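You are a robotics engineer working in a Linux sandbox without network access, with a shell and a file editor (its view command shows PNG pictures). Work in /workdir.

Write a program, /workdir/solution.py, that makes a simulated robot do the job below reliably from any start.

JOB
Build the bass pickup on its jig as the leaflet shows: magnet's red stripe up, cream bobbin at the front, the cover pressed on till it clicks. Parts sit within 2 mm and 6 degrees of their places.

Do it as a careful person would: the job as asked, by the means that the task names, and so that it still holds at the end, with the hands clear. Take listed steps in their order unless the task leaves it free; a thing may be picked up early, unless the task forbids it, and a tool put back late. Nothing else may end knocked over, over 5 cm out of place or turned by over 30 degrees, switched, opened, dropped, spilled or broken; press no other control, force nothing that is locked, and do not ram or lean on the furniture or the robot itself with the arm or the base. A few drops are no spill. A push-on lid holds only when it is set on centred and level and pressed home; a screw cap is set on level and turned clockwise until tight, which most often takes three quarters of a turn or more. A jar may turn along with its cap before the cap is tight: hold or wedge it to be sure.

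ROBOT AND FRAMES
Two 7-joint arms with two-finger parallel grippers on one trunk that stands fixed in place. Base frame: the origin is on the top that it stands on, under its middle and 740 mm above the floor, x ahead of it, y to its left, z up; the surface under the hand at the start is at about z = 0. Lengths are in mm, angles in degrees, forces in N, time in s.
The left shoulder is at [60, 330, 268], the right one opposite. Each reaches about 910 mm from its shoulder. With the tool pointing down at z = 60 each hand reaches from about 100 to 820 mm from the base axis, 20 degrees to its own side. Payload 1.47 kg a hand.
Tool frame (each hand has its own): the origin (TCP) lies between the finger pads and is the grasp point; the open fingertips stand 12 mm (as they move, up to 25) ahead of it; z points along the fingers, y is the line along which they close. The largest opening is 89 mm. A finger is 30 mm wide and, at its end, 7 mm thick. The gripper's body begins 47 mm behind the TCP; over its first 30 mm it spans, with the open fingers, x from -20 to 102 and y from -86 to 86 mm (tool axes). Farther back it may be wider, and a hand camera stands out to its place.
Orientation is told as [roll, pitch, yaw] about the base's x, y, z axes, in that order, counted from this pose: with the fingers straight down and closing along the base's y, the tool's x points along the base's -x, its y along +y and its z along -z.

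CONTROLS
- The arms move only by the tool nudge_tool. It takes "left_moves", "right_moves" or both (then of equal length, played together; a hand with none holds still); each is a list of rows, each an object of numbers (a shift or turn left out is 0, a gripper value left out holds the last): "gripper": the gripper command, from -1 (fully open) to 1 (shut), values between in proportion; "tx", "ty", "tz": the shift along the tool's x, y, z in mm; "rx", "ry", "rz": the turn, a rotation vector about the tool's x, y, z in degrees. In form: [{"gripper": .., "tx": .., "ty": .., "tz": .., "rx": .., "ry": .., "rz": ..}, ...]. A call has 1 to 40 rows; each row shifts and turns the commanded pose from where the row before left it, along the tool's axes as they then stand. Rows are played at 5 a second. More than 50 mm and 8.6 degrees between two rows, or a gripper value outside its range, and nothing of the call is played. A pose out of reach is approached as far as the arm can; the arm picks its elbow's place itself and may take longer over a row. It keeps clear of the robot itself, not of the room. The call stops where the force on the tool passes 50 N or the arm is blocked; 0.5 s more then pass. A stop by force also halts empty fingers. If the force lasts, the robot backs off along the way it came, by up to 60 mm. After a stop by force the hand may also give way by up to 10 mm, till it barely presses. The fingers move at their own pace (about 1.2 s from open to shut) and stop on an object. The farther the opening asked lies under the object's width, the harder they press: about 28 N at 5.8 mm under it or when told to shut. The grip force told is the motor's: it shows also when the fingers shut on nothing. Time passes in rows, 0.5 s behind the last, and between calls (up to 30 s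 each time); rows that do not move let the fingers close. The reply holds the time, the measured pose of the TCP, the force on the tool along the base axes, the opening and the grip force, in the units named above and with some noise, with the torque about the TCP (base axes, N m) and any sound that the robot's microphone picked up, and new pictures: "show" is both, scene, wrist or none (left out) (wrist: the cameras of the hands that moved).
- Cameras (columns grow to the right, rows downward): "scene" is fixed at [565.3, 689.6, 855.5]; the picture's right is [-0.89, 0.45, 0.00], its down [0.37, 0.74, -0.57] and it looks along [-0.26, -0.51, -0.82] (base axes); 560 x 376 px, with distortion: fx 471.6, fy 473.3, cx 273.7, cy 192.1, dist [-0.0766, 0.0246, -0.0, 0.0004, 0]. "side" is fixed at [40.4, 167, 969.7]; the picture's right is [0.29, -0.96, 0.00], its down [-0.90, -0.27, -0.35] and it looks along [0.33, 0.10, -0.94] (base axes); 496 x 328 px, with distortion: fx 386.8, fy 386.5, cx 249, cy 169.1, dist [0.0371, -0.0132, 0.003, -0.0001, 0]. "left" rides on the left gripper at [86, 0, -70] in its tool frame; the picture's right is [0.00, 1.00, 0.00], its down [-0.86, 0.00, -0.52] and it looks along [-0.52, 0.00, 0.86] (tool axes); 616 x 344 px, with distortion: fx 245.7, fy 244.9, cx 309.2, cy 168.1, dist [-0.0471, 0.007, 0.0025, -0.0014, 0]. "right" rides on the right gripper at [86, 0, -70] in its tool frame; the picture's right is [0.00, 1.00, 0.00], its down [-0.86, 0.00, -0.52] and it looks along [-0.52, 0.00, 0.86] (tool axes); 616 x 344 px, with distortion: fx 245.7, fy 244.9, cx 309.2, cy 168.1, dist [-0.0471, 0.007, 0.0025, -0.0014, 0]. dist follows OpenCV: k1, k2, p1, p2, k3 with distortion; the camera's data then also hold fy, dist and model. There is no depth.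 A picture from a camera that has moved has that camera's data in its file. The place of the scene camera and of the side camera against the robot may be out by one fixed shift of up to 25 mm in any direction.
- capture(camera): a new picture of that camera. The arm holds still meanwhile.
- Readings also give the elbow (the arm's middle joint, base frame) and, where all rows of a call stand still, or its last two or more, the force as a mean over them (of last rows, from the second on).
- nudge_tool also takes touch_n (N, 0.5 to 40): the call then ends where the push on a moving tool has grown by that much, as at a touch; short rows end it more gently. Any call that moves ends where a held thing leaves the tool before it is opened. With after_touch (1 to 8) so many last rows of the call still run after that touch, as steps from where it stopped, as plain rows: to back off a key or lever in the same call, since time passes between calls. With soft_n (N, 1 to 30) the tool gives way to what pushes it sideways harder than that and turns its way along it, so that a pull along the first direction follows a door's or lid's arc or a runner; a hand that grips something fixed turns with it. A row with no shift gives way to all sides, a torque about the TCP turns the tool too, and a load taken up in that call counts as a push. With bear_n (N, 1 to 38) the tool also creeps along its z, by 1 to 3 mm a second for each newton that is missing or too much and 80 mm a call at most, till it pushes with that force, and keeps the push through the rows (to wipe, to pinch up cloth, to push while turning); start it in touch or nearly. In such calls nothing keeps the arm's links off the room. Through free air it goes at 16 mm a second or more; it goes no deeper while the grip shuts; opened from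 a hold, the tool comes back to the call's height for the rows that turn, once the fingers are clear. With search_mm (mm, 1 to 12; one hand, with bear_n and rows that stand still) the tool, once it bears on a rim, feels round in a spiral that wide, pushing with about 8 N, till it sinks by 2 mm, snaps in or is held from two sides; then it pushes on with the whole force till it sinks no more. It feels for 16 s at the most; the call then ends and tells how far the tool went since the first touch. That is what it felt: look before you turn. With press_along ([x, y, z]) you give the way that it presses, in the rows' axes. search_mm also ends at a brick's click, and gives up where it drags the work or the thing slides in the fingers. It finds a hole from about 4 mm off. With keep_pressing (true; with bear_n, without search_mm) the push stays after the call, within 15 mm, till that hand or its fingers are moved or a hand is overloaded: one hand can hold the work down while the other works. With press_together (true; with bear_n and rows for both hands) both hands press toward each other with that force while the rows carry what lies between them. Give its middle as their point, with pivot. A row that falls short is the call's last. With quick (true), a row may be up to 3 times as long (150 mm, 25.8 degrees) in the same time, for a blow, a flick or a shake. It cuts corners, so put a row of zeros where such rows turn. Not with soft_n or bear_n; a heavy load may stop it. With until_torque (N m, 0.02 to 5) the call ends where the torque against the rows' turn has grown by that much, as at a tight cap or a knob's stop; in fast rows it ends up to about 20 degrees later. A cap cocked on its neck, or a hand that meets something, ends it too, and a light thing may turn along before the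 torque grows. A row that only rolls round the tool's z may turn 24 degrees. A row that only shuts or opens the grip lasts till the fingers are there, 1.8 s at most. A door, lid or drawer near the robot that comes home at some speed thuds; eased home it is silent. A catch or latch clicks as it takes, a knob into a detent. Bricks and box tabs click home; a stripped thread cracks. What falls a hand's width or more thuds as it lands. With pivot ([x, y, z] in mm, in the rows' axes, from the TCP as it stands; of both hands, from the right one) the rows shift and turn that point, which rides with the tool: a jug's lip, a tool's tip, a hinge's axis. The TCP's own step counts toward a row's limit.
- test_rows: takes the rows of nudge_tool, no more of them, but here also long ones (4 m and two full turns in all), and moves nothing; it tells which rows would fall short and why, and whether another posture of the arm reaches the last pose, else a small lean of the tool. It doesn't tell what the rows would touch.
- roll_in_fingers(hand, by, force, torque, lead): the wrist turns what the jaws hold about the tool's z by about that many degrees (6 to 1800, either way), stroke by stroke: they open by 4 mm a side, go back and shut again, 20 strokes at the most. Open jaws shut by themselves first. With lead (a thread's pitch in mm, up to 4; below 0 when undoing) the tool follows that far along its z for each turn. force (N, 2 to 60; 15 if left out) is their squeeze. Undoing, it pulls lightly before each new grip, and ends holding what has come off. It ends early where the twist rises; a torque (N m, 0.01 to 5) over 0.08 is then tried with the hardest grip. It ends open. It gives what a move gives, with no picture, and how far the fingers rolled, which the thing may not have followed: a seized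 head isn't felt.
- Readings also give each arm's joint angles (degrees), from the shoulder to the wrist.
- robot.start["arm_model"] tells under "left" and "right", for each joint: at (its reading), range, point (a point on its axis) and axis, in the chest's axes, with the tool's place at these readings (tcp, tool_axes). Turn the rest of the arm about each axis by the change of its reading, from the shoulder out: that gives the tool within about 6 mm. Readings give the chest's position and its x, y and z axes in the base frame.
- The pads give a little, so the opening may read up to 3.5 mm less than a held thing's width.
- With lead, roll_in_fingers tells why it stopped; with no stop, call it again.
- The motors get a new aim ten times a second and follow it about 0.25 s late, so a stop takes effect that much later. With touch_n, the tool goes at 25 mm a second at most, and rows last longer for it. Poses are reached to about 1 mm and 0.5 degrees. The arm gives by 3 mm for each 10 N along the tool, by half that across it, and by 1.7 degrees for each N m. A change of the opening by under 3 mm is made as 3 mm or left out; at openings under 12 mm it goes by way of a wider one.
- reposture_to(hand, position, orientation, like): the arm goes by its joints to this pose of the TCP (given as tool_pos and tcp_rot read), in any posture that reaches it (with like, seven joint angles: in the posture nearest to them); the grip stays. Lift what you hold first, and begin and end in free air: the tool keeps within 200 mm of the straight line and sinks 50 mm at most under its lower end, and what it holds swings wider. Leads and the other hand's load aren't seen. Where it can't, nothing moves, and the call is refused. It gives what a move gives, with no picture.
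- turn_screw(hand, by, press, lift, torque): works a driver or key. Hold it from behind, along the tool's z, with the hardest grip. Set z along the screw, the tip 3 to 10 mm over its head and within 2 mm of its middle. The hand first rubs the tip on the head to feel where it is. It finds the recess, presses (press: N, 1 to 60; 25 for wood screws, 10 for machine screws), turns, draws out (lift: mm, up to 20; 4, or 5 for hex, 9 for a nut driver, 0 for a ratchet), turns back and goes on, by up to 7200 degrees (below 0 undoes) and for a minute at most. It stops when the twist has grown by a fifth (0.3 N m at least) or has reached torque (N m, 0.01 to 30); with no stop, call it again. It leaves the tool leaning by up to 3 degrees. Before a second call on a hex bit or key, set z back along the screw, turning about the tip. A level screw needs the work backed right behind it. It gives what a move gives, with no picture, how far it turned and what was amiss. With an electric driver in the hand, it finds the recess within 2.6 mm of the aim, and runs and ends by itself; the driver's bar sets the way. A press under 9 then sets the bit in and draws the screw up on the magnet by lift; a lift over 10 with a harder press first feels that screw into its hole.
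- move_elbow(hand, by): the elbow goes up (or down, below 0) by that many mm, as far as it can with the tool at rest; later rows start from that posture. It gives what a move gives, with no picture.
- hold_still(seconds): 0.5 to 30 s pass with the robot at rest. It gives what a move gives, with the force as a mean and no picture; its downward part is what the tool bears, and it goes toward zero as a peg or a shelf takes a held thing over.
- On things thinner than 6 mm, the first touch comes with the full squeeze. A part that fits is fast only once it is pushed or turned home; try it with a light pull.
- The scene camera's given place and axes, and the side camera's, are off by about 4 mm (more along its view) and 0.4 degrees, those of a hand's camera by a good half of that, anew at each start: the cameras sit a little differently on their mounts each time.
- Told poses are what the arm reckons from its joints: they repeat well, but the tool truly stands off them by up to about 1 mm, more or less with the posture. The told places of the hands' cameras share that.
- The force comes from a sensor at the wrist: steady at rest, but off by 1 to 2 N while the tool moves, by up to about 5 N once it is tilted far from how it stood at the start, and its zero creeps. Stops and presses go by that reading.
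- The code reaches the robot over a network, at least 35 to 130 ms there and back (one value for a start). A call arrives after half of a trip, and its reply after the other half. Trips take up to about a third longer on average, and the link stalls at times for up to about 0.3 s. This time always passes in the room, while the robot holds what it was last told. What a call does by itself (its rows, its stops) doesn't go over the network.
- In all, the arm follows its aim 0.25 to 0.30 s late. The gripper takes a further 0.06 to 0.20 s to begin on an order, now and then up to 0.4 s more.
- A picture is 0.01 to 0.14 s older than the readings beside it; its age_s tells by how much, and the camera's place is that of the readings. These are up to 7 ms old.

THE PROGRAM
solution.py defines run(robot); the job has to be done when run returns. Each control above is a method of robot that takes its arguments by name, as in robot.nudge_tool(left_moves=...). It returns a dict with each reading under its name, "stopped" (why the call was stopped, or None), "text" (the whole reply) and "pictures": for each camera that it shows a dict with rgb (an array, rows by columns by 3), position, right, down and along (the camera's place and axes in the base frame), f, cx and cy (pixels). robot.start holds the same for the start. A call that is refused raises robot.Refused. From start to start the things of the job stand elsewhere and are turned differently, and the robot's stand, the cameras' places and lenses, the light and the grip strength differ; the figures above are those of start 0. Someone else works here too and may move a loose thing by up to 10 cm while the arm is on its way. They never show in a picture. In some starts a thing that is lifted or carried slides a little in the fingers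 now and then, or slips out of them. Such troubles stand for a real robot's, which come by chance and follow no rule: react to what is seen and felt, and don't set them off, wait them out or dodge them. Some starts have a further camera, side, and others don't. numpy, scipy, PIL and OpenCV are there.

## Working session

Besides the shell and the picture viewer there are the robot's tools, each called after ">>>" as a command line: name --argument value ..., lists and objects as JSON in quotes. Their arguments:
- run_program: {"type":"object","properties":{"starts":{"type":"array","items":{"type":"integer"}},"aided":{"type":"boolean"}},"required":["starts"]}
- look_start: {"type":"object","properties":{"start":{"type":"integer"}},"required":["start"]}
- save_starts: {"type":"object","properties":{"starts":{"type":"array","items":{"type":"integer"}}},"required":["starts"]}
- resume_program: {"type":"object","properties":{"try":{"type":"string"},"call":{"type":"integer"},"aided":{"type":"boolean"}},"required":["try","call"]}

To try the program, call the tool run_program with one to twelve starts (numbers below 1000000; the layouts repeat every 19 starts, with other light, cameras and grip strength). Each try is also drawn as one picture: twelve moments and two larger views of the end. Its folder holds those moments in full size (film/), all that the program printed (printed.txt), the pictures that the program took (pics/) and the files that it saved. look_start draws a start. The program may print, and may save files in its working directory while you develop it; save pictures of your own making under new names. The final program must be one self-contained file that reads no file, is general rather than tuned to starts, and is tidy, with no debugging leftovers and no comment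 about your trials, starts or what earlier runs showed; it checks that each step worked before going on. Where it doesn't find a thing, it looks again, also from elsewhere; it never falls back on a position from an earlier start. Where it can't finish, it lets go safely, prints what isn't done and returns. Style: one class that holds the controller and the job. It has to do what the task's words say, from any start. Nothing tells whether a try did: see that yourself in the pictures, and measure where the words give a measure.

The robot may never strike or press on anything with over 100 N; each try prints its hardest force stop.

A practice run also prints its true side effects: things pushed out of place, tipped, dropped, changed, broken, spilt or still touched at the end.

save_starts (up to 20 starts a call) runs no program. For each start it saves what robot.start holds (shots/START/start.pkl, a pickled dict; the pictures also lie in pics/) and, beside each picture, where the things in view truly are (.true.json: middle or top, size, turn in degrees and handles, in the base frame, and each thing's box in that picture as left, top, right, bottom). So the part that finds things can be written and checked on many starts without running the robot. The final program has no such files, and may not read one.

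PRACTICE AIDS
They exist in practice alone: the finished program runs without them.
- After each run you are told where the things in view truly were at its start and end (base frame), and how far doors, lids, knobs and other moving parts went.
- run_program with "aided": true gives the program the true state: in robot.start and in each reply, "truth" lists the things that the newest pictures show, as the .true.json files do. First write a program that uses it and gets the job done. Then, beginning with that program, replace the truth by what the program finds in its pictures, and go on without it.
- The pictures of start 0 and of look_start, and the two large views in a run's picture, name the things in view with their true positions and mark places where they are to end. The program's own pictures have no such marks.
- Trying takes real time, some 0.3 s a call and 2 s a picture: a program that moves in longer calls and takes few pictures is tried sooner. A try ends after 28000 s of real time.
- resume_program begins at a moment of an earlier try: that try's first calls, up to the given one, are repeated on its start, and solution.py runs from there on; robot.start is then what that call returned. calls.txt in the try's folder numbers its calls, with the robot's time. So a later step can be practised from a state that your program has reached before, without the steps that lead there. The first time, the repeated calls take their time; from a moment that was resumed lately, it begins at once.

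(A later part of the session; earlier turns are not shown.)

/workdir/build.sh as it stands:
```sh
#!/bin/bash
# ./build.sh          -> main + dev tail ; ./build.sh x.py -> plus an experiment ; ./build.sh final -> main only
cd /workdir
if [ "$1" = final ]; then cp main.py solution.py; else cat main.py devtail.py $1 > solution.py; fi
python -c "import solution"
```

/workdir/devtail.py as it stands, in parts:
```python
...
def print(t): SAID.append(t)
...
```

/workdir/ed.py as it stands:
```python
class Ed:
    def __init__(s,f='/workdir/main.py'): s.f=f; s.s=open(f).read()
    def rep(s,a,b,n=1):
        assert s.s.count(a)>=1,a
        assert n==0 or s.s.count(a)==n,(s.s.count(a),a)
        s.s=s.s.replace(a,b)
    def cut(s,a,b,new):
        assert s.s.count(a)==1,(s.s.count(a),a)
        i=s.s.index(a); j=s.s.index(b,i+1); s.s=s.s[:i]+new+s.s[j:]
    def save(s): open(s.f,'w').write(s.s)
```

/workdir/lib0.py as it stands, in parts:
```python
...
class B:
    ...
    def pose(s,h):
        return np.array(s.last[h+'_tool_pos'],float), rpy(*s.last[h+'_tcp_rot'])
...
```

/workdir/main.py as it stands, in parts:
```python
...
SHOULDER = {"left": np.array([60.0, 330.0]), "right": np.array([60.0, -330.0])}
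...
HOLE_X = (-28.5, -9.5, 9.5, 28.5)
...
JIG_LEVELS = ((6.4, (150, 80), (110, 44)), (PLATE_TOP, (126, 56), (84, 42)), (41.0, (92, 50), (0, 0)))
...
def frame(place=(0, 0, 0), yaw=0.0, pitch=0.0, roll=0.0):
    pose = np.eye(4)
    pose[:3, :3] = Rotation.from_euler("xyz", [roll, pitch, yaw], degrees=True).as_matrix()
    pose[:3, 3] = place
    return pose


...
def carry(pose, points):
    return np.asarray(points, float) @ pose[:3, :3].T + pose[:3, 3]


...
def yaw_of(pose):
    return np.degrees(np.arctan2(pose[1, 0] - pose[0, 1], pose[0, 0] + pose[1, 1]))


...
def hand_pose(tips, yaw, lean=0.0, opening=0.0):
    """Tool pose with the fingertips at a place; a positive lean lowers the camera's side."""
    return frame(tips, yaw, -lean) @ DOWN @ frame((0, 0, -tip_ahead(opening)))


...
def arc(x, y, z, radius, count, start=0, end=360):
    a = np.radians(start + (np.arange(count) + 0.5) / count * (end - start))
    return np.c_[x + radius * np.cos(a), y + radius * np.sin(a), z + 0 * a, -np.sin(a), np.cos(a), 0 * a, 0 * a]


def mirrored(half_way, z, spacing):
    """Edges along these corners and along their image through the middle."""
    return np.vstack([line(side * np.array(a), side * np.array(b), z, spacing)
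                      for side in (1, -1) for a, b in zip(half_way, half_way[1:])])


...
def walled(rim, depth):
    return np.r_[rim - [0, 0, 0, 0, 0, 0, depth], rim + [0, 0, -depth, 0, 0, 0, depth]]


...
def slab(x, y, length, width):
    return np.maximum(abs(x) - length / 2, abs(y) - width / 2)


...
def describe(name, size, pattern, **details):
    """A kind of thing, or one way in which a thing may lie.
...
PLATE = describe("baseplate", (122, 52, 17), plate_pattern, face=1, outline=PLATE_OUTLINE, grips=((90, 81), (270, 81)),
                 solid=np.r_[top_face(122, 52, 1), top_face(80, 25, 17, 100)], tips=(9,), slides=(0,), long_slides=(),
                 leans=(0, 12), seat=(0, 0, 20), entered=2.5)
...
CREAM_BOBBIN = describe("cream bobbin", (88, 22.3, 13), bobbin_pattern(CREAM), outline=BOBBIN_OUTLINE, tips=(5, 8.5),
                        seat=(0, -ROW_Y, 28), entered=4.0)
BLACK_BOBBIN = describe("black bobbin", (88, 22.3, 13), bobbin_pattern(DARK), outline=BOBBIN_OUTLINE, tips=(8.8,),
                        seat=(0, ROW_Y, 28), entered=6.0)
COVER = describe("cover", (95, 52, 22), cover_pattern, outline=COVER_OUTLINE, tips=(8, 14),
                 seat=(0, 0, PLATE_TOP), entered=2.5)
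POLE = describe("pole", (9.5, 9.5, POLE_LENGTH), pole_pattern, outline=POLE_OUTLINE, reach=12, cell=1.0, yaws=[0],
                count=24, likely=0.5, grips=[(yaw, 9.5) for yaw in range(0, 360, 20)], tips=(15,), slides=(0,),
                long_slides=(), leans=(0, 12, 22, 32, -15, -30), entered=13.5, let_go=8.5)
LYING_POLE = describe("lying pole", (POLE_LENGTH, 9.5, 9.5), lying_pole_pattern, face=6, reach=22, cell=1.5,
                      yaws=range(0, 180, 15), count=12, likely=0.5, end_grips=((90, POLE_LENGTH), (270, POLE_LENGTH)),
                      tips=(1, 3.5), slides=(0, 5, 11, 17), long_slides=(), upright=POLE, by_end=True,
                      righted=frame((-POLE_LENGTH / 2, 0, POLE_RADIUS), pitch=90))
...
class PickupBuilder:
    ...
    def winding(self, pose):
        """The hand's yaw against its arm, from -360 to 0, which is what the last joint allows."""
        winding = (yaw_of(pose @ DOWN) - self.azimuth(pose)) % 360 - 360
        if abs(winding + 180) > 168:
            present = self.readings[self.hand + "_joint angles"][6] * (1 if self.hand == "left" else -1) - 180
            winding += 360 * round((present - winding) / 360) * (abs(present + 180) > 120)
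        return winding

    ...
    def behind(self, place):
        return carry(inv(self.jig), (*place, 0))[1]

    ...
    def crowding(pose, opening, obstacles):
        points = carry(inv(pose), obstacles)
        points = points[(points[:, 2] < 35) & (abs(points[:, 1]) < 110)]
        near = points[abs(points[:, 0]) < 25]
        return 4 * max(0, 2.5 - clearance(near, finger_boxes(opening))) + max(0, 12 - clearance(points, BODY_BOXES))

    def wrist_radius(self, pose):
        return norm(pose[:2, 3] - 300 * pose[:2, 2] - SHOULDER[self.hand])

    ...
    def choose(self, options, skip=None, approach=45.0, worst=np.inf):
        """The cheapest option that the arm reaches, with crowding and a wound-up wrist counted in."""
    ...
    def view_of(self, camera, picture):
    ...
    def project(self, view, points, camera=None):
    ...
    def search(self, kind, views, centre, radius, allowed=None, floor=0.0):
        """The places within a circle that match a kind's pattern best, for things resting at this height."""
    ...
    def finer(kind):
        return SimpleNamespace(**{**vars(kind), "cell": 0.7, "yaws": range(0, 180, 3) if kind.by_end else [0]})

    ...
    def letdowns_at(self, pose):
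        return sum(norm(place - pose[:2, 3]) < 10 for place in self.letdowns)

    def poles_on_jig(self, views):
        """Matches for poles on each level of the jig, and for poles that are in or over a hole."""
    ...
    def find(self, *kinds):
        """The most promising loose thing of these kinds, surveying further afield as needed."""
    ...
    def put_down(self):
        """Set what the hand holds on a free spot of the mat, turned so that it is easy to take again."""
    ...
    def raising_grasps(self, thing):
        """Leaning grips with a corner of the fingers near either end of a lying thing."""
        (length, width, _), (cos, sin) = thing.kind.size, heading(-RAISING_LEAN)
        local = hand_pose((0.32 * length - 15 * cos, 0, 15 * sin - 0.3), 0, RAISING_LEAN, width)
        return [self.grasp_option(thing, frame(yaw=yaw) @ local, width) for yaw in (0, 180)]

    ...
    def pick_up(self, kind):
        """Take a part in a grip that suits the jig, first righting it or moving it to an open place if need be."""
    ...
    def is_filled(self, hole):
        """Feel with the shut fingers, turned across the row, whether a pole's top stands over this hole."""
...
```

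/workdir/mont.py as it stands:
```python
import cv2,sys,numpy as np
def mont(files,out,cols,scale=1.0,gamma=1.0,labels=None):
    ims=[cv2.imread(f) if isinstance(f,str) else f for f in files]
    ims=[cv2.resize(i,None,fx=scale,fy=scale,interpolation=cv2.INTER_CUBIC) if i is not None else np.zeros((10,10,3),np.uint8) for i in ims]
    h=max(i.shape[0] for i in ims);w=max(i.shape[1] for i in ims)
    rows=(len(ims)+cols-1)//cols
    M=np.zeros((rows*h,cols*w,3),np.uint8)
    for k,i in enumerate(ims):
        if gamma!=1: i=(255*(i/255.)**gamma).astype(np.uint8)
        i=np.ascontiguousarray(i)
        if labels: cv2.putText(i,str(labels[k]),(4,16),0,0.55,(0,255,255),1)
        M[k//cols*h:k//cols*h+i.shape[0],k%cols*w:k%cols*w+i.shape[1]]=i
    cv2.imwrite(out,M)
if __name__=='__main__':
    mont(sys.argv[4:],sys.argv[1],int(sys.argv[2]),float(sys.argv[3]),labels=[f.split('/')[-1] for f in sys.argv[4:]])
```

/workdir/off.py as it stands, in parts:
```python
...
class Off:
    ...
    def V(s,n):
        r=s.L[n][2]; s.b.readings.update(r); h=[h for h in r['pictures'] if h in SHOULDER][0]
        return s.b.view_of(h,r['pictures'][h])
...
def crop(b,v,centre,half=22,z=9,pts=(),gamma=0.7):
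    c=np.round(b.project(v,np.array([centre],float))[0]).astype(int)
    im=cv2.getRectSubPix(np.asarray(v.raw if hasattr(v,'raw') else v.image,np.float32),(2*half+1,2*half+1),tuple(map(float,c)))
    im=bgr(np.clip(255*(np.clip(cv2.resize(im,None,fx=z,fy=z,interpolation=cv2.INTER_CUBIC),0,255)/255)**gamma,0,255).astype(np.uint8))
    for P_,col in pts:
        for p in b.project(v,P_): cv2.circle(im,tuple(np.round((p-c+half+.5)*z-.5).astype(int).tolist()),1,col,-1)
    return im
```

```bash
cd /workdir && sed -n 436,457p runs/022_start64/trace.txt | cut -c1-200; echo; sed -n 405,530p runs/022_start60/trace.txt | grep -v "choose()" | cut -c1-230
```

```text
   search([v389 v390 v391 v393]) -> [<lying pole [342.9,185.1,41.0,0.0,0.0,174.0] s=0.84>]
  find_stray_pole -> <lying pole [342.9,185.1,41.0,0.0,0.0,174.0] s=0.82>
  STRAY ('lying pole', '[17.0,2.1,41.0,0.0,0.0,-51.0]', 0.82) filled [0, 1, 2, 3, 4, 5] seem [] truth: [18.0,2.0,46.0] tilt 90 z[39.0, 53.0]
  choose() -> <[342.9,185.1,69.0,0.0,0.0,174.0] c=20.41>
  take(<lying pole [342.9,185.1,41.0,0.0,0.0,174.0] s=0.82> <[342.9,185.1,69.0,0.0,0.0,174.0] c=20.41>) #395 t916 r3273
   play#398 ['touch_n'] [343.0,184.1,72.1,0.2,0.2,174.2] F[0.3,0.3,-0.1] op16.8 gf0 the force on the tool changed by as much as  
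   play#399 ['touch_n'] [343.7,183.5,72.1,0.2,0.2,174.2] F[0.5,0.4,0.1] op16.8 gf0 the force on the tool changed by as much as  
   !! the fingers met something beside the lying pole #399 t927 r3301
recover() #399 t927 r3301
fit_pole(6 True) #400 t928 r3304
 clear_jig() #400 t928 r3304
  find_stray_pole() #400 t928 r3304
   search([v401 v402 v403 v404]) -> [<lying pole [342.9,185.8,41.0,0.0,0.0,171.0] s=0.84>]
  find_stray_pole -> <lying pole [342.9,185.8,41.0,0.0,0.0,171.0] s=0.81>
  STRAY ('lying pole', '[16.5,1.6,41.0,0.0,0.0,-54.0]', 0.81) filled [0, 1, 2, 3, 4, 5] seem [] truth: [18.0,2.0,46.0] tilt 90 z[39.0, 53.0]
  choose() -> <[342.9,185.8,69.0,0.0,0.0,171.0] c=20.41>
  take(<lying pole [342.9,185.8,41.0,0.0,0.0,171.0] s=0.81> <[342.9,185.8,69.0,0.0,0.0,171.0] c=20.41>) #406 t943 r3348
   play#409 ['touch_n'] [343.3,185.9,72.0,0.0,0.1,171.0] F[0.1,0.3,0.6] op16.4 gf0 the force on the tool changed by as much as  
   play#410 ['touch_n'] [343.7,185.5,72.1,0.0,0.1,170.9] F[0.1,0.3,0.0] op16.4 gf0 the force on the tool changed by as much as  
   !! the fingers met something beside the lying pole #410 t953 r3385
recover() #410 t953 r3385
fit_pole(6 True) #411 t954 r3390

  play#362 ['touch_n'] [359.9,178.8,71.2,0.1,-0.1,135.3] F[0.4,-1.3,0.2] op0.0 gf22 the force on the tool changed by as much as  
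  play#363 ['touch_n'] [360.3,178.4,71.2,0.1,-0.1,135.3] F[0.5,-1.5,-0.4] op0.0 gf21 the force on the tool changed by as much as  
 is_filled -> True
fit_pole(7 False) #364 t830 r3095
 measure_lying_pole(<lying pole [246.7,72.7,0.0,0.0,0.0,90.0] s=0.90>) #364 t830 r3096
  elbow#366 left [180.9, 447.1, 513.9] -> [97.1, 389.2, 557.1] J[92, -20, -41, 157, -20, 39, -120] None
  search([v365 v367 v368 v369]) -> [<lying pole [245.3,72.7,0.0,0.0,0.0,96.0] s=0.94>]
 turn_over(<lying pole [245.3,72.7,0.0,0.0,0.0,96.0] s=0.90>) #369 t849 r3157
  take(<lying pole [245.3,72.7,0.0,0.0,0.0,96.0] s=0.90> <[247.2,54.3,26.4,0.0,53.0,-84.0] c=1.59>) #370 t849 r3159
   play#373 ['touch_n'] [246.5,54.9,27.0,-0.0,53.2,-83.8] F[-0.2,-0.5,2.4] op16.4 gf0  
   play#374 [] [246.1,54.5,26.9,0.0,53.1,-84.3] F[0.0,-1.2,3.7] op9.1 gf28  
  put_down() #375 t859 r3191
   !! the left hand did not get where it was sent #377 t867 r3228
recover() #377 t867 r3228
 play#378 [] [245.6,-75.1,110.1,0.4,-28.0,120.0] F[0.3,-1.5,-0.3] op9.1 gf28  
 put_down() #378 t868 r3232
   unreachable [271.7,-116.8,30.7,0.4,-36.9,-0.2] left hand would fall short: row 1, 2, 3, 4, 5, 6 (row 1: the arm would meet the other arm; short by 17.0 mm and 41.0 degrees; anot
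   unreachable [293.9,-138.9,30.7,0.4,-36.9,89.8] left hand would fall short: row 1, 2, 3, 4 (row 1: the arm would meet the other arm; short by 81.0 mm and 41.0 degrees; no clear p
  play#384 ['touch_n'] [304.6,-98.4,31.2,0.4,-36.9,-120.3] F[0.6,-1.4,0.2] op9.1 gf28 the force on the tool changed by as much as  
  play#385 [] [304.3,-97.4,31.3,0.4,-36.9,-120.3] F[0.6,-1.4,-0.1] op16.4 gf0  
fit_pole(7 True) #386 t881 r3299
 clear_jig() #386 t881 r3299
  find_stray_pole() #386 t881 r3299
  find_stray_pole -> None
  STRAY None filled [0, 1, 2, 3, 4, 5, 6] seem [] truth: [10.0,10.0,35.0] tilt 180 z[22.0, 47.0]
 is_filled(7) #392 t896 r3341
  elbow#393 left [96.1, 462.0, 533.1] -> [64.2, 401.0, 557.0] J[64, -20, -41, 154, -18, 43, -121] None
  play#395 [] [346.1,165.9,88.0,-0.1,0.0,135.2] F[0.4,-1.5,-0.3] op0.0 gf22  
  play#396 ['touch_n'] [346.0,166.3,67.4,-0.1,0.0,135.2] F[0.6,-1.5,-0.1] op0.0 gf22  
 is_filled -> False
 survey([233.8,-56.7]) #397 t907 r3367
  things [v399 v401 v403 v405] pole 294,-117 0.96; lying pole 285,128 0.47; cover 344,67 0.42; pole 147,325 0.36; pole 578,123 0.35; pole 127,273 0.34; lying pole 712,213 0.33; pole 327,105 0.33; lying pole 10,204 0.31; pole 546,9
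 measure_pole(<pole [293.8,-116.7,0.0,0.0,0.0,0.0] s=0.96> <[293.8,-116.7,39.5,0.0,0.0,120.0] c=0.00>) #406 t924 r3421
  search([v407]) -> [<pole [294.8,-118.7,0.0,0.0,0.0,0.0] s=1.00>]
  fit([v407]) -> [[294.8,-118.7,-0.0,-0.0,0.0,0.0] 0.67]
 take(<pole [294.8,-118.7,-0.0,-0.0,0.0,0.0] s=0.96> <[294.8,-118.7,39.5,0.0,0.0,120.0] c=0.00>) #407 t929 r3435
  play#410 ['touch_n'] [294.6,-118.2,38.8,0.0,0.1,120.0] F[0.3,-1.5,-0.2] op16.8 gf0  
  play#411 [] [294.6,-118.2,38.8,0.0,0.1,120.0] F[0.4,-1.6,-0.2] op9.4 gf28  
 insert([342.7,169.5,21.6,0.0,0.0,-134.8]) #412 t936 r3458
  DROP pole at [12.7,4.9,96.3]: [62.0,73.0,5.0] tilt 90 z[-1.0, 10.0]; [10.0,10.0,35.0] tilt 180 z[22.0, 47.0]
  !! the part slipped out of the fingers (made to) #415 t941 r3484
recover() #415 t941 r3484
 play#416 [] [348.4,185.8,96.4,0.0,0.0,-162.9] F[0.3,-1.5,-0.3] op23.1 gf0  
fit_pole(7 True) #416 t942 r3485
 clear_jig() #416 t942 r3485
  find_stray_pole() #416 t942 r3485
  find_stray_pole -> None
  STRAY None filled [0, 1, 2, 3, 4, 5, 6] seem [] truth: [62.0,73.0,5.0] tilt 90 z[-1.0, 10.0]; [10.0,10.0,35.0] tilt 180 z[22.0, 47.0]
 is_filled(7) #422 t957 r3528
  play#424 [] [345.8,166.6,88.6,0.1,0.2,135.3] F[0.3,-1.5,-0.2] op0.0 gf23  
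  play#425 ['touch_n'] [346.1,165.5,67.1,-0.1,-0.2,135.3] F[0.1,-1.5,0.1] op0.0 gf23  
 is_filled -> False
 survey([348.4,185.8]) #426 t966 r3557
  things [v427 v428 v429 v430] cover 346,72 0.56; lying pole 360,105 0.49; pole 147,325 0.36; pole 578,123 0.35; pole 127,273 0.34; lying pole 712,213 0.33; pole 510,63 0.32; lying pole 10,204 0.31; pole 546,94 0.31; lying pole 51
 survey([353.8,198.3]) #430 t981 r3600
  things [v431 v432 v433 v434] cover 348,72 0.53; lying pole 361,105 0.50; pole 147,325 0.36; pole 578,123 0.35; pole 127,273 0.34; lying pole 712,213 0.33; lying pole 10,204 0.31; pole 546,94 0.31; lying pole 51,-3 0.30; lying po
 survey([192.0,34.9]) #434 t994 r3637
  things [v436 v438 v440 v442] cover 346,71 0.59; lying pole 364,107 0.37; pole 147,325 0.36; lying pole 284,129 0.35; pole 578,123 0.35; pole 127,273 0.34; pole 388,-61 0.33; lying pole 712,213 0.33; lying pole 10,204 0.31; pole 
 survey([414.4,-23.6]) #442 t1008 r3675
  things [v444 v446 v448 v450] cover 347,71 0.69; lying pole 362,105 0.37; pole 147,325 0.36; pole 280,164 0.36; pole 127,273 0.34; lying pole 712,213 0.33; pole 427,240 0.33; pole 293,121 0.33; pole 431,211 0.32; lying pole 10,20
 survey([576.3,139.8]) #450 t1022 r3712
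  things [v452 v454 v456 v458] lying pole 362,104 0.57; cover 350,71 0.44; pole 147,325 0.36; pole 747,208 0.35; lying pole 274,203 0.35; pole 127,273 0.34; lying pole 709,210 0.32; lying pole 10,204 0.31; pole 378,117 0.30; lying
 measure_lying_pole(<lying pole [362.3,103.7,0.0,0.0,0.0,0.0] s=0.57>) #458 t1037 r3748
  search([v459 v460 v461 v462]) -> [<lying pole [361.6,105.1,0.0,0.0,0.0,6.0] s=0.38>]
 turn_over(<lying pole [361.6,105.1,0.0,0.0,0.0,6.0] s=0.57>) #462 t1052 r3788
  take(<lying pole [361.6,105.1,0.0,0.0,0.0,6.0] s=0.57> <[360.6,115.0,25.6,0.0,0.0,96.0] c=19.88>) #462 t1052 r3788
   play#465 ['touch_n'] [361.5,114.4,32.6,0.0,0.2,95.9] F[0.1,-2.0,0.5] op31.5 gf0 the force on the tool changed by as much as  
   play#466 ['touch_n'] [361.5,114.4,32.6,0.0,0.2,95.8] F[0.2,-1.8,0.0] op31.5 gf0 the force on the tool changed by as much as  
   !! the fingers met something beside the lying pole #466 t1060 r3806
recover() #466 t1060 r3806
fit_pole(7 True) #467 t1062 r3809
 clear_jig() #467 t1062 r3809
  find_stray_pole() #467 t1062 r3809
  find_stray_pole -> None
  STRAY None filled [0, 1, 2, 3, 4, 5, 6] seem [] truth: [62.0,73.0,5.0] tilt 90 z[-1.0, 10.0]; [10.0,10.0,35.0] tilt 180 z[22.0, 47.0]
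 is_filled(7) #473 t1079 r3857
  play#475 [] [345.9,166.0,88.1,-0.2,-0.1,135.0] F[0.1,-2.1,-0.2] op0.0 gf23  
  play#476 ['touch_n'] [346.6,165.9,67.2,0.0,0.3,135.5] F[0.1,-2.2,-0.3] op0.0 gf23  
 is_filled -> False
 survey([361.6,105.1]) #477 t1088 r3879
```

```bash
cd /workdir && sed -n 530,800p runs/022_start60/trace.txt | grep "measure_\|!!\|  search" | cut -c1-200; cat > t2.py <<'E'
from off import *
o=Off('022_start60'); b=o.b
vs=[o.V(n) for n in (459,460,461,462,427,428,429,430)]
ims=[crop(b,v,(362,103,5),half=40,z=3.6) for v in vs]
cv2.imwrite('view/a.png',np.vstack([np.hstack(ims[:4]),np.hstack(ims[4:])]))
E
python t2.py
```

```text
 measure_pole(<pole [257.2,617.1,0.0,0.0,0.0,0.0] s=0.44> <[257.2,617.1,39.5,0.0,0.0,-120.0] c=0.00>) #529 t1206 r4096
  search([v531]) -> []
  !! no pole stands there #531 t1216 r4109
 measure_pole(<pole [215.2,572.1,0.0,0.0,0.0,0.0] s=0.37> <[215.2,572.1,39.5,0.0,0.0,-120.0] c=0.00>) #594 t1360 r4439
  search([v596]) -> []
  !! no pole stands there #596 t1370 r4465
 measure_lying_pole(<lying pole [197.2,586.6,0.0,0.0,0.0,45.0] s=0.37>) #662 t1517 r4842
  search([v664 v665 v666 v667]) -> [<lying pole [197.9,595.0,0.0,0.0,0.0,45.0] s=0.24> <lying pole [189.5,580.3,0.0,0.0,0.0,132.0] s=0.14>]
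  !! no pole lies there #667 t1536 r4888
 measure_pole(<pole [749.3,207.7,0.0,0.0,0.0,0.0] s=0.34> <[742.3,213.6,40.5,-0.0,-22.0,-40.0] c=17.80>) #733 t1683 r5292
  search([v736]) -> []
  !! no pole stands there #736 t1696 r5326
```

View /workdir/view/a.png

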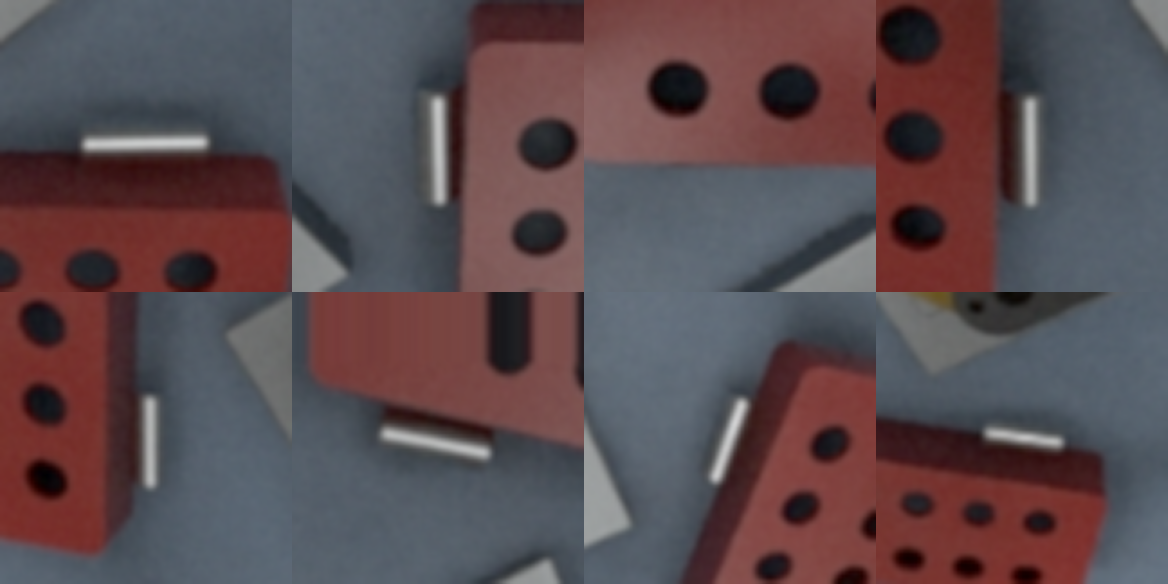

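```bash
cd /workdir && cat > e5.py <<'E'
from ed import Ed
e=Ed()
e.rep('tips=(1, 3.5), slides=(0, 5, 11, 17)','tips=(1, 3.5, 6.3), slides=(0, 5, 11, 17)')
e.rep('ATTEMPTS = 8','ATTEMPTS = 10')
e.rep('''    def clear_jig(self):
''','''    def move_cover_from(self, place):
        """Put the cover elsewhere if it stands right beside this place."""
        cover = next((thing for thing in self.things if thing.kind is COVER), None)
        if cover and 0 < slab(*carry(inv(cover.pose), (*place, 0))[:2], *COVER.size[:2]) < 15:
            self.pick_up(COVER)
            self.put_down()

    def clear_jig(self):
''')
e.rep('''        if not ((again or hole in self.seem_filled) and self.is_filled(hole)):
''','''        if not ((again or hole in self.seem_filled) and self.is_filled(hole)):
            if again and self.letdowns:
                self.move_cover_from(self.letdowns[-1])
''')
e.save()
E
python e5.py; awk 'length>120{print FILENAME":"NR": "length": "$0}' main.py
```

```text
main.py:174: 123:                            + [arc(x, 0, 12.7, 4.8, 16) for x in HOLE_X] + [arc(x, 0, 12.7, 1.8, 8) for x in (-38.8, 38.8)])
main.py:340: 122:           *[describe("bobbin on its side", (88, 12.7, 22.3), winding_pattern, face=20, yaws=range(0, 180, 6), likely=0.55,
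main.py:616: 122:                             + (abs(self.winding(option.pose) + 180) / 130) ** 3 + max(0, 210 - radius, radius - 660) / 10)
main.py:637: 121:         holds = [(*grip, slide, slide in kind.slides) for grip in kind.grips for slide in kind.slides + kind.long_slides]
main.py:705: 123:         bent = np.stack([x * k + 2 * p1 * x * y + p2 * (r + 2 * x * x), y * k + p1 * (r + 2 * y * y) + 2 * p2 * x * y], -1)
main.py:766: 121:                 share = cv2.filter2D(maps[colour], -1, np.float32(region / region.sum()), borderType=cv2.BORDER_CONSTANT)
main.py:777: 125:             found.append(SimpleNamespace(kind=kind, score=float(scores[at]), pose=frame((*places[at, :2], floor), yaws[at])))
main.py:872: 123:                 change = -np.linalg.solve(weighted @ slopes + np.diag(spread ** -2), weighted @ miss + state / spread ** 2)
main.py:909: 121:         sources = [views] + [[self.view_of(name, picture)] for name, picture in pictures.items() if name not in SHOULDER]
main.py:917: 128:                 self.hand = max(SHOULDER, key=lambda hand: norm(self.jig[:2, 3] - SHOULDER[hand]) + self.behind(SHOULDER[hand]))
main.py:951: 124:                 shades = cv2.remap(view.image, self.project(view, strip).astype(np.float32), None, cv2.INTER_LINEAR).mean(2)
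main.py:987: 124:         self.bare = np.r_[self.bare[norm(self.bare - centre, axis=1) > radius], bare[norm(bare - centre, axis=1) <= radius]]
main.py:1001: 124:         poles = [thing for kind in (POLE, LYING_POLE) for thing in self.search(kind, views, centre, radius, self.unclaimed)]
main.py:1003: 121:             rivals = [thing for thing in self.things if thing.kind in (POLE, LYING_POLE) and thing.kind is not pole.kind]
main.py:1043: 126:             pole = max((pole for pole in found if self.letdowns_at(pole.pose) < 3), key=lambda pole: pole.score, default=None)
main.py:1048: 121:                 pole.pose = self.search(self.finer(pole.kind), views, pole.pose[:2, 3], 3, floor=pole.pose[2, 3])[0].pose
main.py:1163: 127:                 later = min(self.crowding(grasp.pose, grasp.opening, obstacles) + abs(self.wrist_radius(grasp.pose) - 400) / 50
main.py:1198: 127:             raising = free and not self.letdowns_at(thing.pose) % 2 and self.choose(self.raising_grasps(thing), thing, worst=6)
main.py:1336: 124:         if not views or not any(found.score > 0.25 for found in self.search(kind, views, seat[:2, 3], 6, floor=seat[2, 3])):
main.py:1355: 125:         probe = self.choose([SimpleNamespace(pose=top @ frame(pitch=pitch, roll=roll) @ hand_pose((0, 5 * outward, 0), turn),
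```

```bash
cd /workdir && cat > e5.py <<'E'
from ed import Ed
e=Ed()
e.rep('''                           + [arc(x, 0, 12.7, 4.8, 16) for x in HOLE_X] + [arc(x, 0, 12.7, 1.8, 8) for x in (-38.8, 38.8)])''',
'''                           + [arc(x, 0, 12.7, 4.8, 16) for x in HOLE_X]
                           + [arc(x, 0, 12.7, 1.8, 8) for x in (-38.8, 38.8)])''')
e.rep('''          *[describe("bobbin on its side", (88, 12.7, 22.3), winding_pattern, face=20, yaws=range(0, 180, 6), likely=0.55,
                     outline=walled(mirrored([(32.7, 6.35), (-32.7, 6.35)], 22.3, 3), 22.3), tips=(15,), upright=bobbin,
                     righted=frame((0, -6.35, 0), roll=-40)) for bobbin in (CREAM_BOBBIN, BLACK_BOBBIN)],''',
'''          *[describe("bobbin on its side", (88, 12.7, 22.3), winding_pattern, face=20, yaws=range(0, 180, 6),
                     likely=0.55, outline=walled(mirrored([(32.7, 6.35), (-32.7, 6.35)], 22.3, 3), 22.3), tips=(15,),
                     upright=bobbin, righted=frame((0, -6.35, 0), roll=-40))
            for bobbin in (CREAM_BOBBIN, BLACK_BOBBIN)],''')
e.rep('''            option.cost += (self.crowding(option.pose, option.opening, obstacles)
                            + (abs(self.winding(option.pose) + 180) / 130) ** 3 + max(0, 210 - radius, radius - 660) / 10)''',
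'''            option.cost += (self.crowding(option.pose, option.opening, obstacles)
                            + (abs(self.winding(option.pose) + 180) / 130) ** 3
                            + max(0, 210 - radius, radius - 660) / 10)''')
e.rep('''        holds = [(*grip, slide, slide in kind.slides) for grip in kind.grips for slide in kind.slides + kind.long_slides]''',
'''        holds = [(*grip, slide, True) for grip in kind.grips for slide in kind.slides]
        holds += [(*grip, slide, False) for grip in kind.grips for slide in kind.long_slides]''')
e.rep('''        bent = np.stack([x * k + 2 * p1 * x * y + p2 * (r + 2 * x * x), y * k + p1 * (r + 2 * y * y) + 2 * p2 * x * y], -1)''',
'''        bent = np.stack([x * k + 2 * p1 * x * y + p2 * (r + 2 * x * x),
                         y * k + 2 * p2 * x * y + p1 * (r + 2 * y * y)], -1)''')
e.rep('''                share = cv2.filter2D(maps[colour], -1, np.float32(region / region.sum()), borderType=cv2.BORDER_CONSTANT)''',
'''                kernel = np.float32(region / region.sum())
                share = cv2.filter2D(maps[colour], -1, kernel, borderType=cv2.BORDER_CONSTANT)''')
e.rep('''            found.append(SimpleNamespace(kind=kind, score=float(scores[at]), pose=frame((*places[at, :2], floor), yaws[at])))''',
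'''            pose = frame((*places[at, :2], floor), yaws[at])
            found.append(SimpleNamespace(kind=kind, score=float(scores[at]), pose=pose))''')
e.rep('''                change = -np.linalg.solve(weighted @ slopes + np.diag(spread ** -2), weighted @ miss + state / spread ** 2)''',
'''                gradient = weighted @ miss + state / spread ** 2
                change = -np.linalg.solve(weighted @ slopes + np.diag(spread ** -2), gradient)''')
e.rep('''        sources = [views] + [[self.view_of(name, picture)] for name, picture in pictures.items() if name not in SHOULDER]
        for source in sources:''',
'''        for source in [views] + [[self.view_of(name, pictures[name])] for name in pictures if name not in SHOULDER]:''')
e.rep('''                self.hand = max(SHOULDER, key=lambda hand: norm(self.jig[:2, 3] - SHOULDER[hand]) + self.behind(SHOULDER[hand]))''',
'''                drawback = {hand: norm(self.jig[:2, 3] - foot) + self.behind(foot) for hand, foot in SHOULDER.items()}
                self.hand = max(drawback, key=drawback.get)''')
e.rep('''                shades = cv2.remap(view.image, self.project(view, strip).astype(np.float32), None, cv2.INTER_LINEAR).mean(2)''',
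'''                shades = cv2.remap(view.image, np.float32(self.project(view, strip)), None, cv2.INTER_LINEAR).mean(2)''')
e.rep('''        self.bare = np.r_[self.bare[norm(self.bare - centre, axis=1) > radius], bare[norm(bare - centre, axis=1) <= radius]]''',
'''        self.bare = np.r_[self.bare[norm(self.bare - centre, axis=1) > radius],
                          bare[norm(bare - centre, axis=1) <= radius]]''')
e.rep('''        poles = [thing for kind in (POLE, LYING_POLE) for thing in self.search(kind, views, centre, radius, self.unclaimed)]''',
'''        poles = [pole for kind in POLES for pole in self.search(kind, views, centre, radius, self.unclaimed)]''')
e.rep('''thing.kind in (POLE, LYING_POLE) and thing.kind is not pole.kind]''','''thing.kind in POLES and thing.kind is not pole.kind]''')
e.rep('''for floor, *bounds in JIG_LEVELS for kind in (POLE, LYING_POLE)]''','''for floor, *bounds in JIG_LEVELS for kind in POLES]''')
e.rep('''self.find(POLE, LYING_POLE)''','''self.find(*POLES)''')
e.rep('''PARTS = (PLATE,''','''POLES = (POLE, LYING_POLE)
PARTS = (PLATE,''')
e.rep('''            found = self.poles_on_jig(list(map(self.mark_changes, views, self.before_poles)))
            pole = max((pole for pole in found if self.letdowns_at(pole.pose) < 3), key=lambda pole: pole.score, default=None)
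            if pole is None or pole.score < 0.45:
                break
''','''            found = [pole for pole in self.poles_on_jig(list(map(self.mark_changes, views, self.before_poles)))
                     if pole.score >= 0.45 and self.letdowns_at(pole.pose) < 3]
            if not found:
                break
            pole = max(found, key=lambda pole: pole.score)
''')
e.rep('''                pole.pose = self.search(self.finer(pole.kind), views, pole.pose[:2, 3], 3, floor=pole.pose[2, 3])[0].pose
''','''                closer = self.search(self.finer(pole.kind), views, pole.pose[:2, 3], 3, floor=pole.pose[2, 3])
                pole.pose = closer[0].pose if closer else pole.pose
''')
e.rep('''                later = min(self.crowding(grasp.pose, grasp.opening, obstacles) + abs(self.wrist_radius(grasp.pose) - 400) / 50
''','''                later = min(self.crowding(grasp.pose, grasp.opening, obstacles)
                            + abs(self.wrist_radius(grasp.pose) - 400) / 50
''')
e.rep('''            raising = free and not self.letdowns_at(thing.pose) % 2 and self.choose(self.raising_grasps(thing), thing, worst=6)
''','''            worth_trying = free and self.letdowns_at(thing.pose) % 2 == 0
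            raising = worth_trying and self.choose(self.raising_grasps(thing), thing, worst=6)
''')
e.rep('''        if not views or not any(found.score > 0.25 for found in self.search(kind, views, seat[:2, 3], 6, floor=seat[2, 3])):
''','''        found = self.search(kind, views, seat[:2, 3], 6, floor=seat[2, 3]) if views else []
        if not found or found[0].score <= 0.25:
''')
e.rep('''        probe = self.choose([SimpleNamespace(pose=top @ frame(pitch=pitch, roll=roll) @ hand_pose((0, 5 * outward, 0), turn),
                                             opening=0, cost=abs(pitch + roll) / 4)
                             for turn in (90, 270) for pitch, roll in ((0, 0), (7, 0), (-7, 0), (0, 7), (0, -7))])''',
'''        hands = [hand_pose((0, 5 * outward, 0), turn) for turn in (90, 270)]
        probe = self.choose([SimpleNamespace(pose=top @ frame(pitch=pitch, roll=roll) @ hand, opening=0,
                                             cost=abs(pitch + roll) / 4)
                             for hand in hands for pitch, roll in ((0, 0), (7, 0), (-7, 0), (0, 7), (0, -7))])''')
e.rep('''        self.built[kind.name] = frame((*pose[:2, 3], kind.seat[2]), yaw_of(pose))
        self.before_poles = views
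''','''        self.built[kind.name] = frame((*pose[:2, 3], kind.seat[2]), yaw_of(pose))
        self.before_poles, self.fallen = views, []
''')
e.save()
E
python e5.py; awk 'length>120{print FILENAME":"NR": "length": "$0}' main.py; ./build.sh; python - <<'E'
import ast,re
s=open('/workdir/main.py').read(); t=ast.parse(s)
names=[n.name for n in ast.walk(t) if isinstance(n,ast.FunctionDef)]+[x.id for n in t.body if isinstance(n,ast.Assign) for tt in n.targets for x in ast.walk(tt) if isinstance(x,ast.Name)]
print([n for n in names if len(re.findall(r'\b'+n+r'\b',s))<2])
attrs=set(re.findall(r'self\.(\w+)',s)); print([a for a in attrs if len(re.findall(r'\b'+a+r'\b',s))<3 and 'def '+a not in s])
E
```

```text
['__init__']
[]
```

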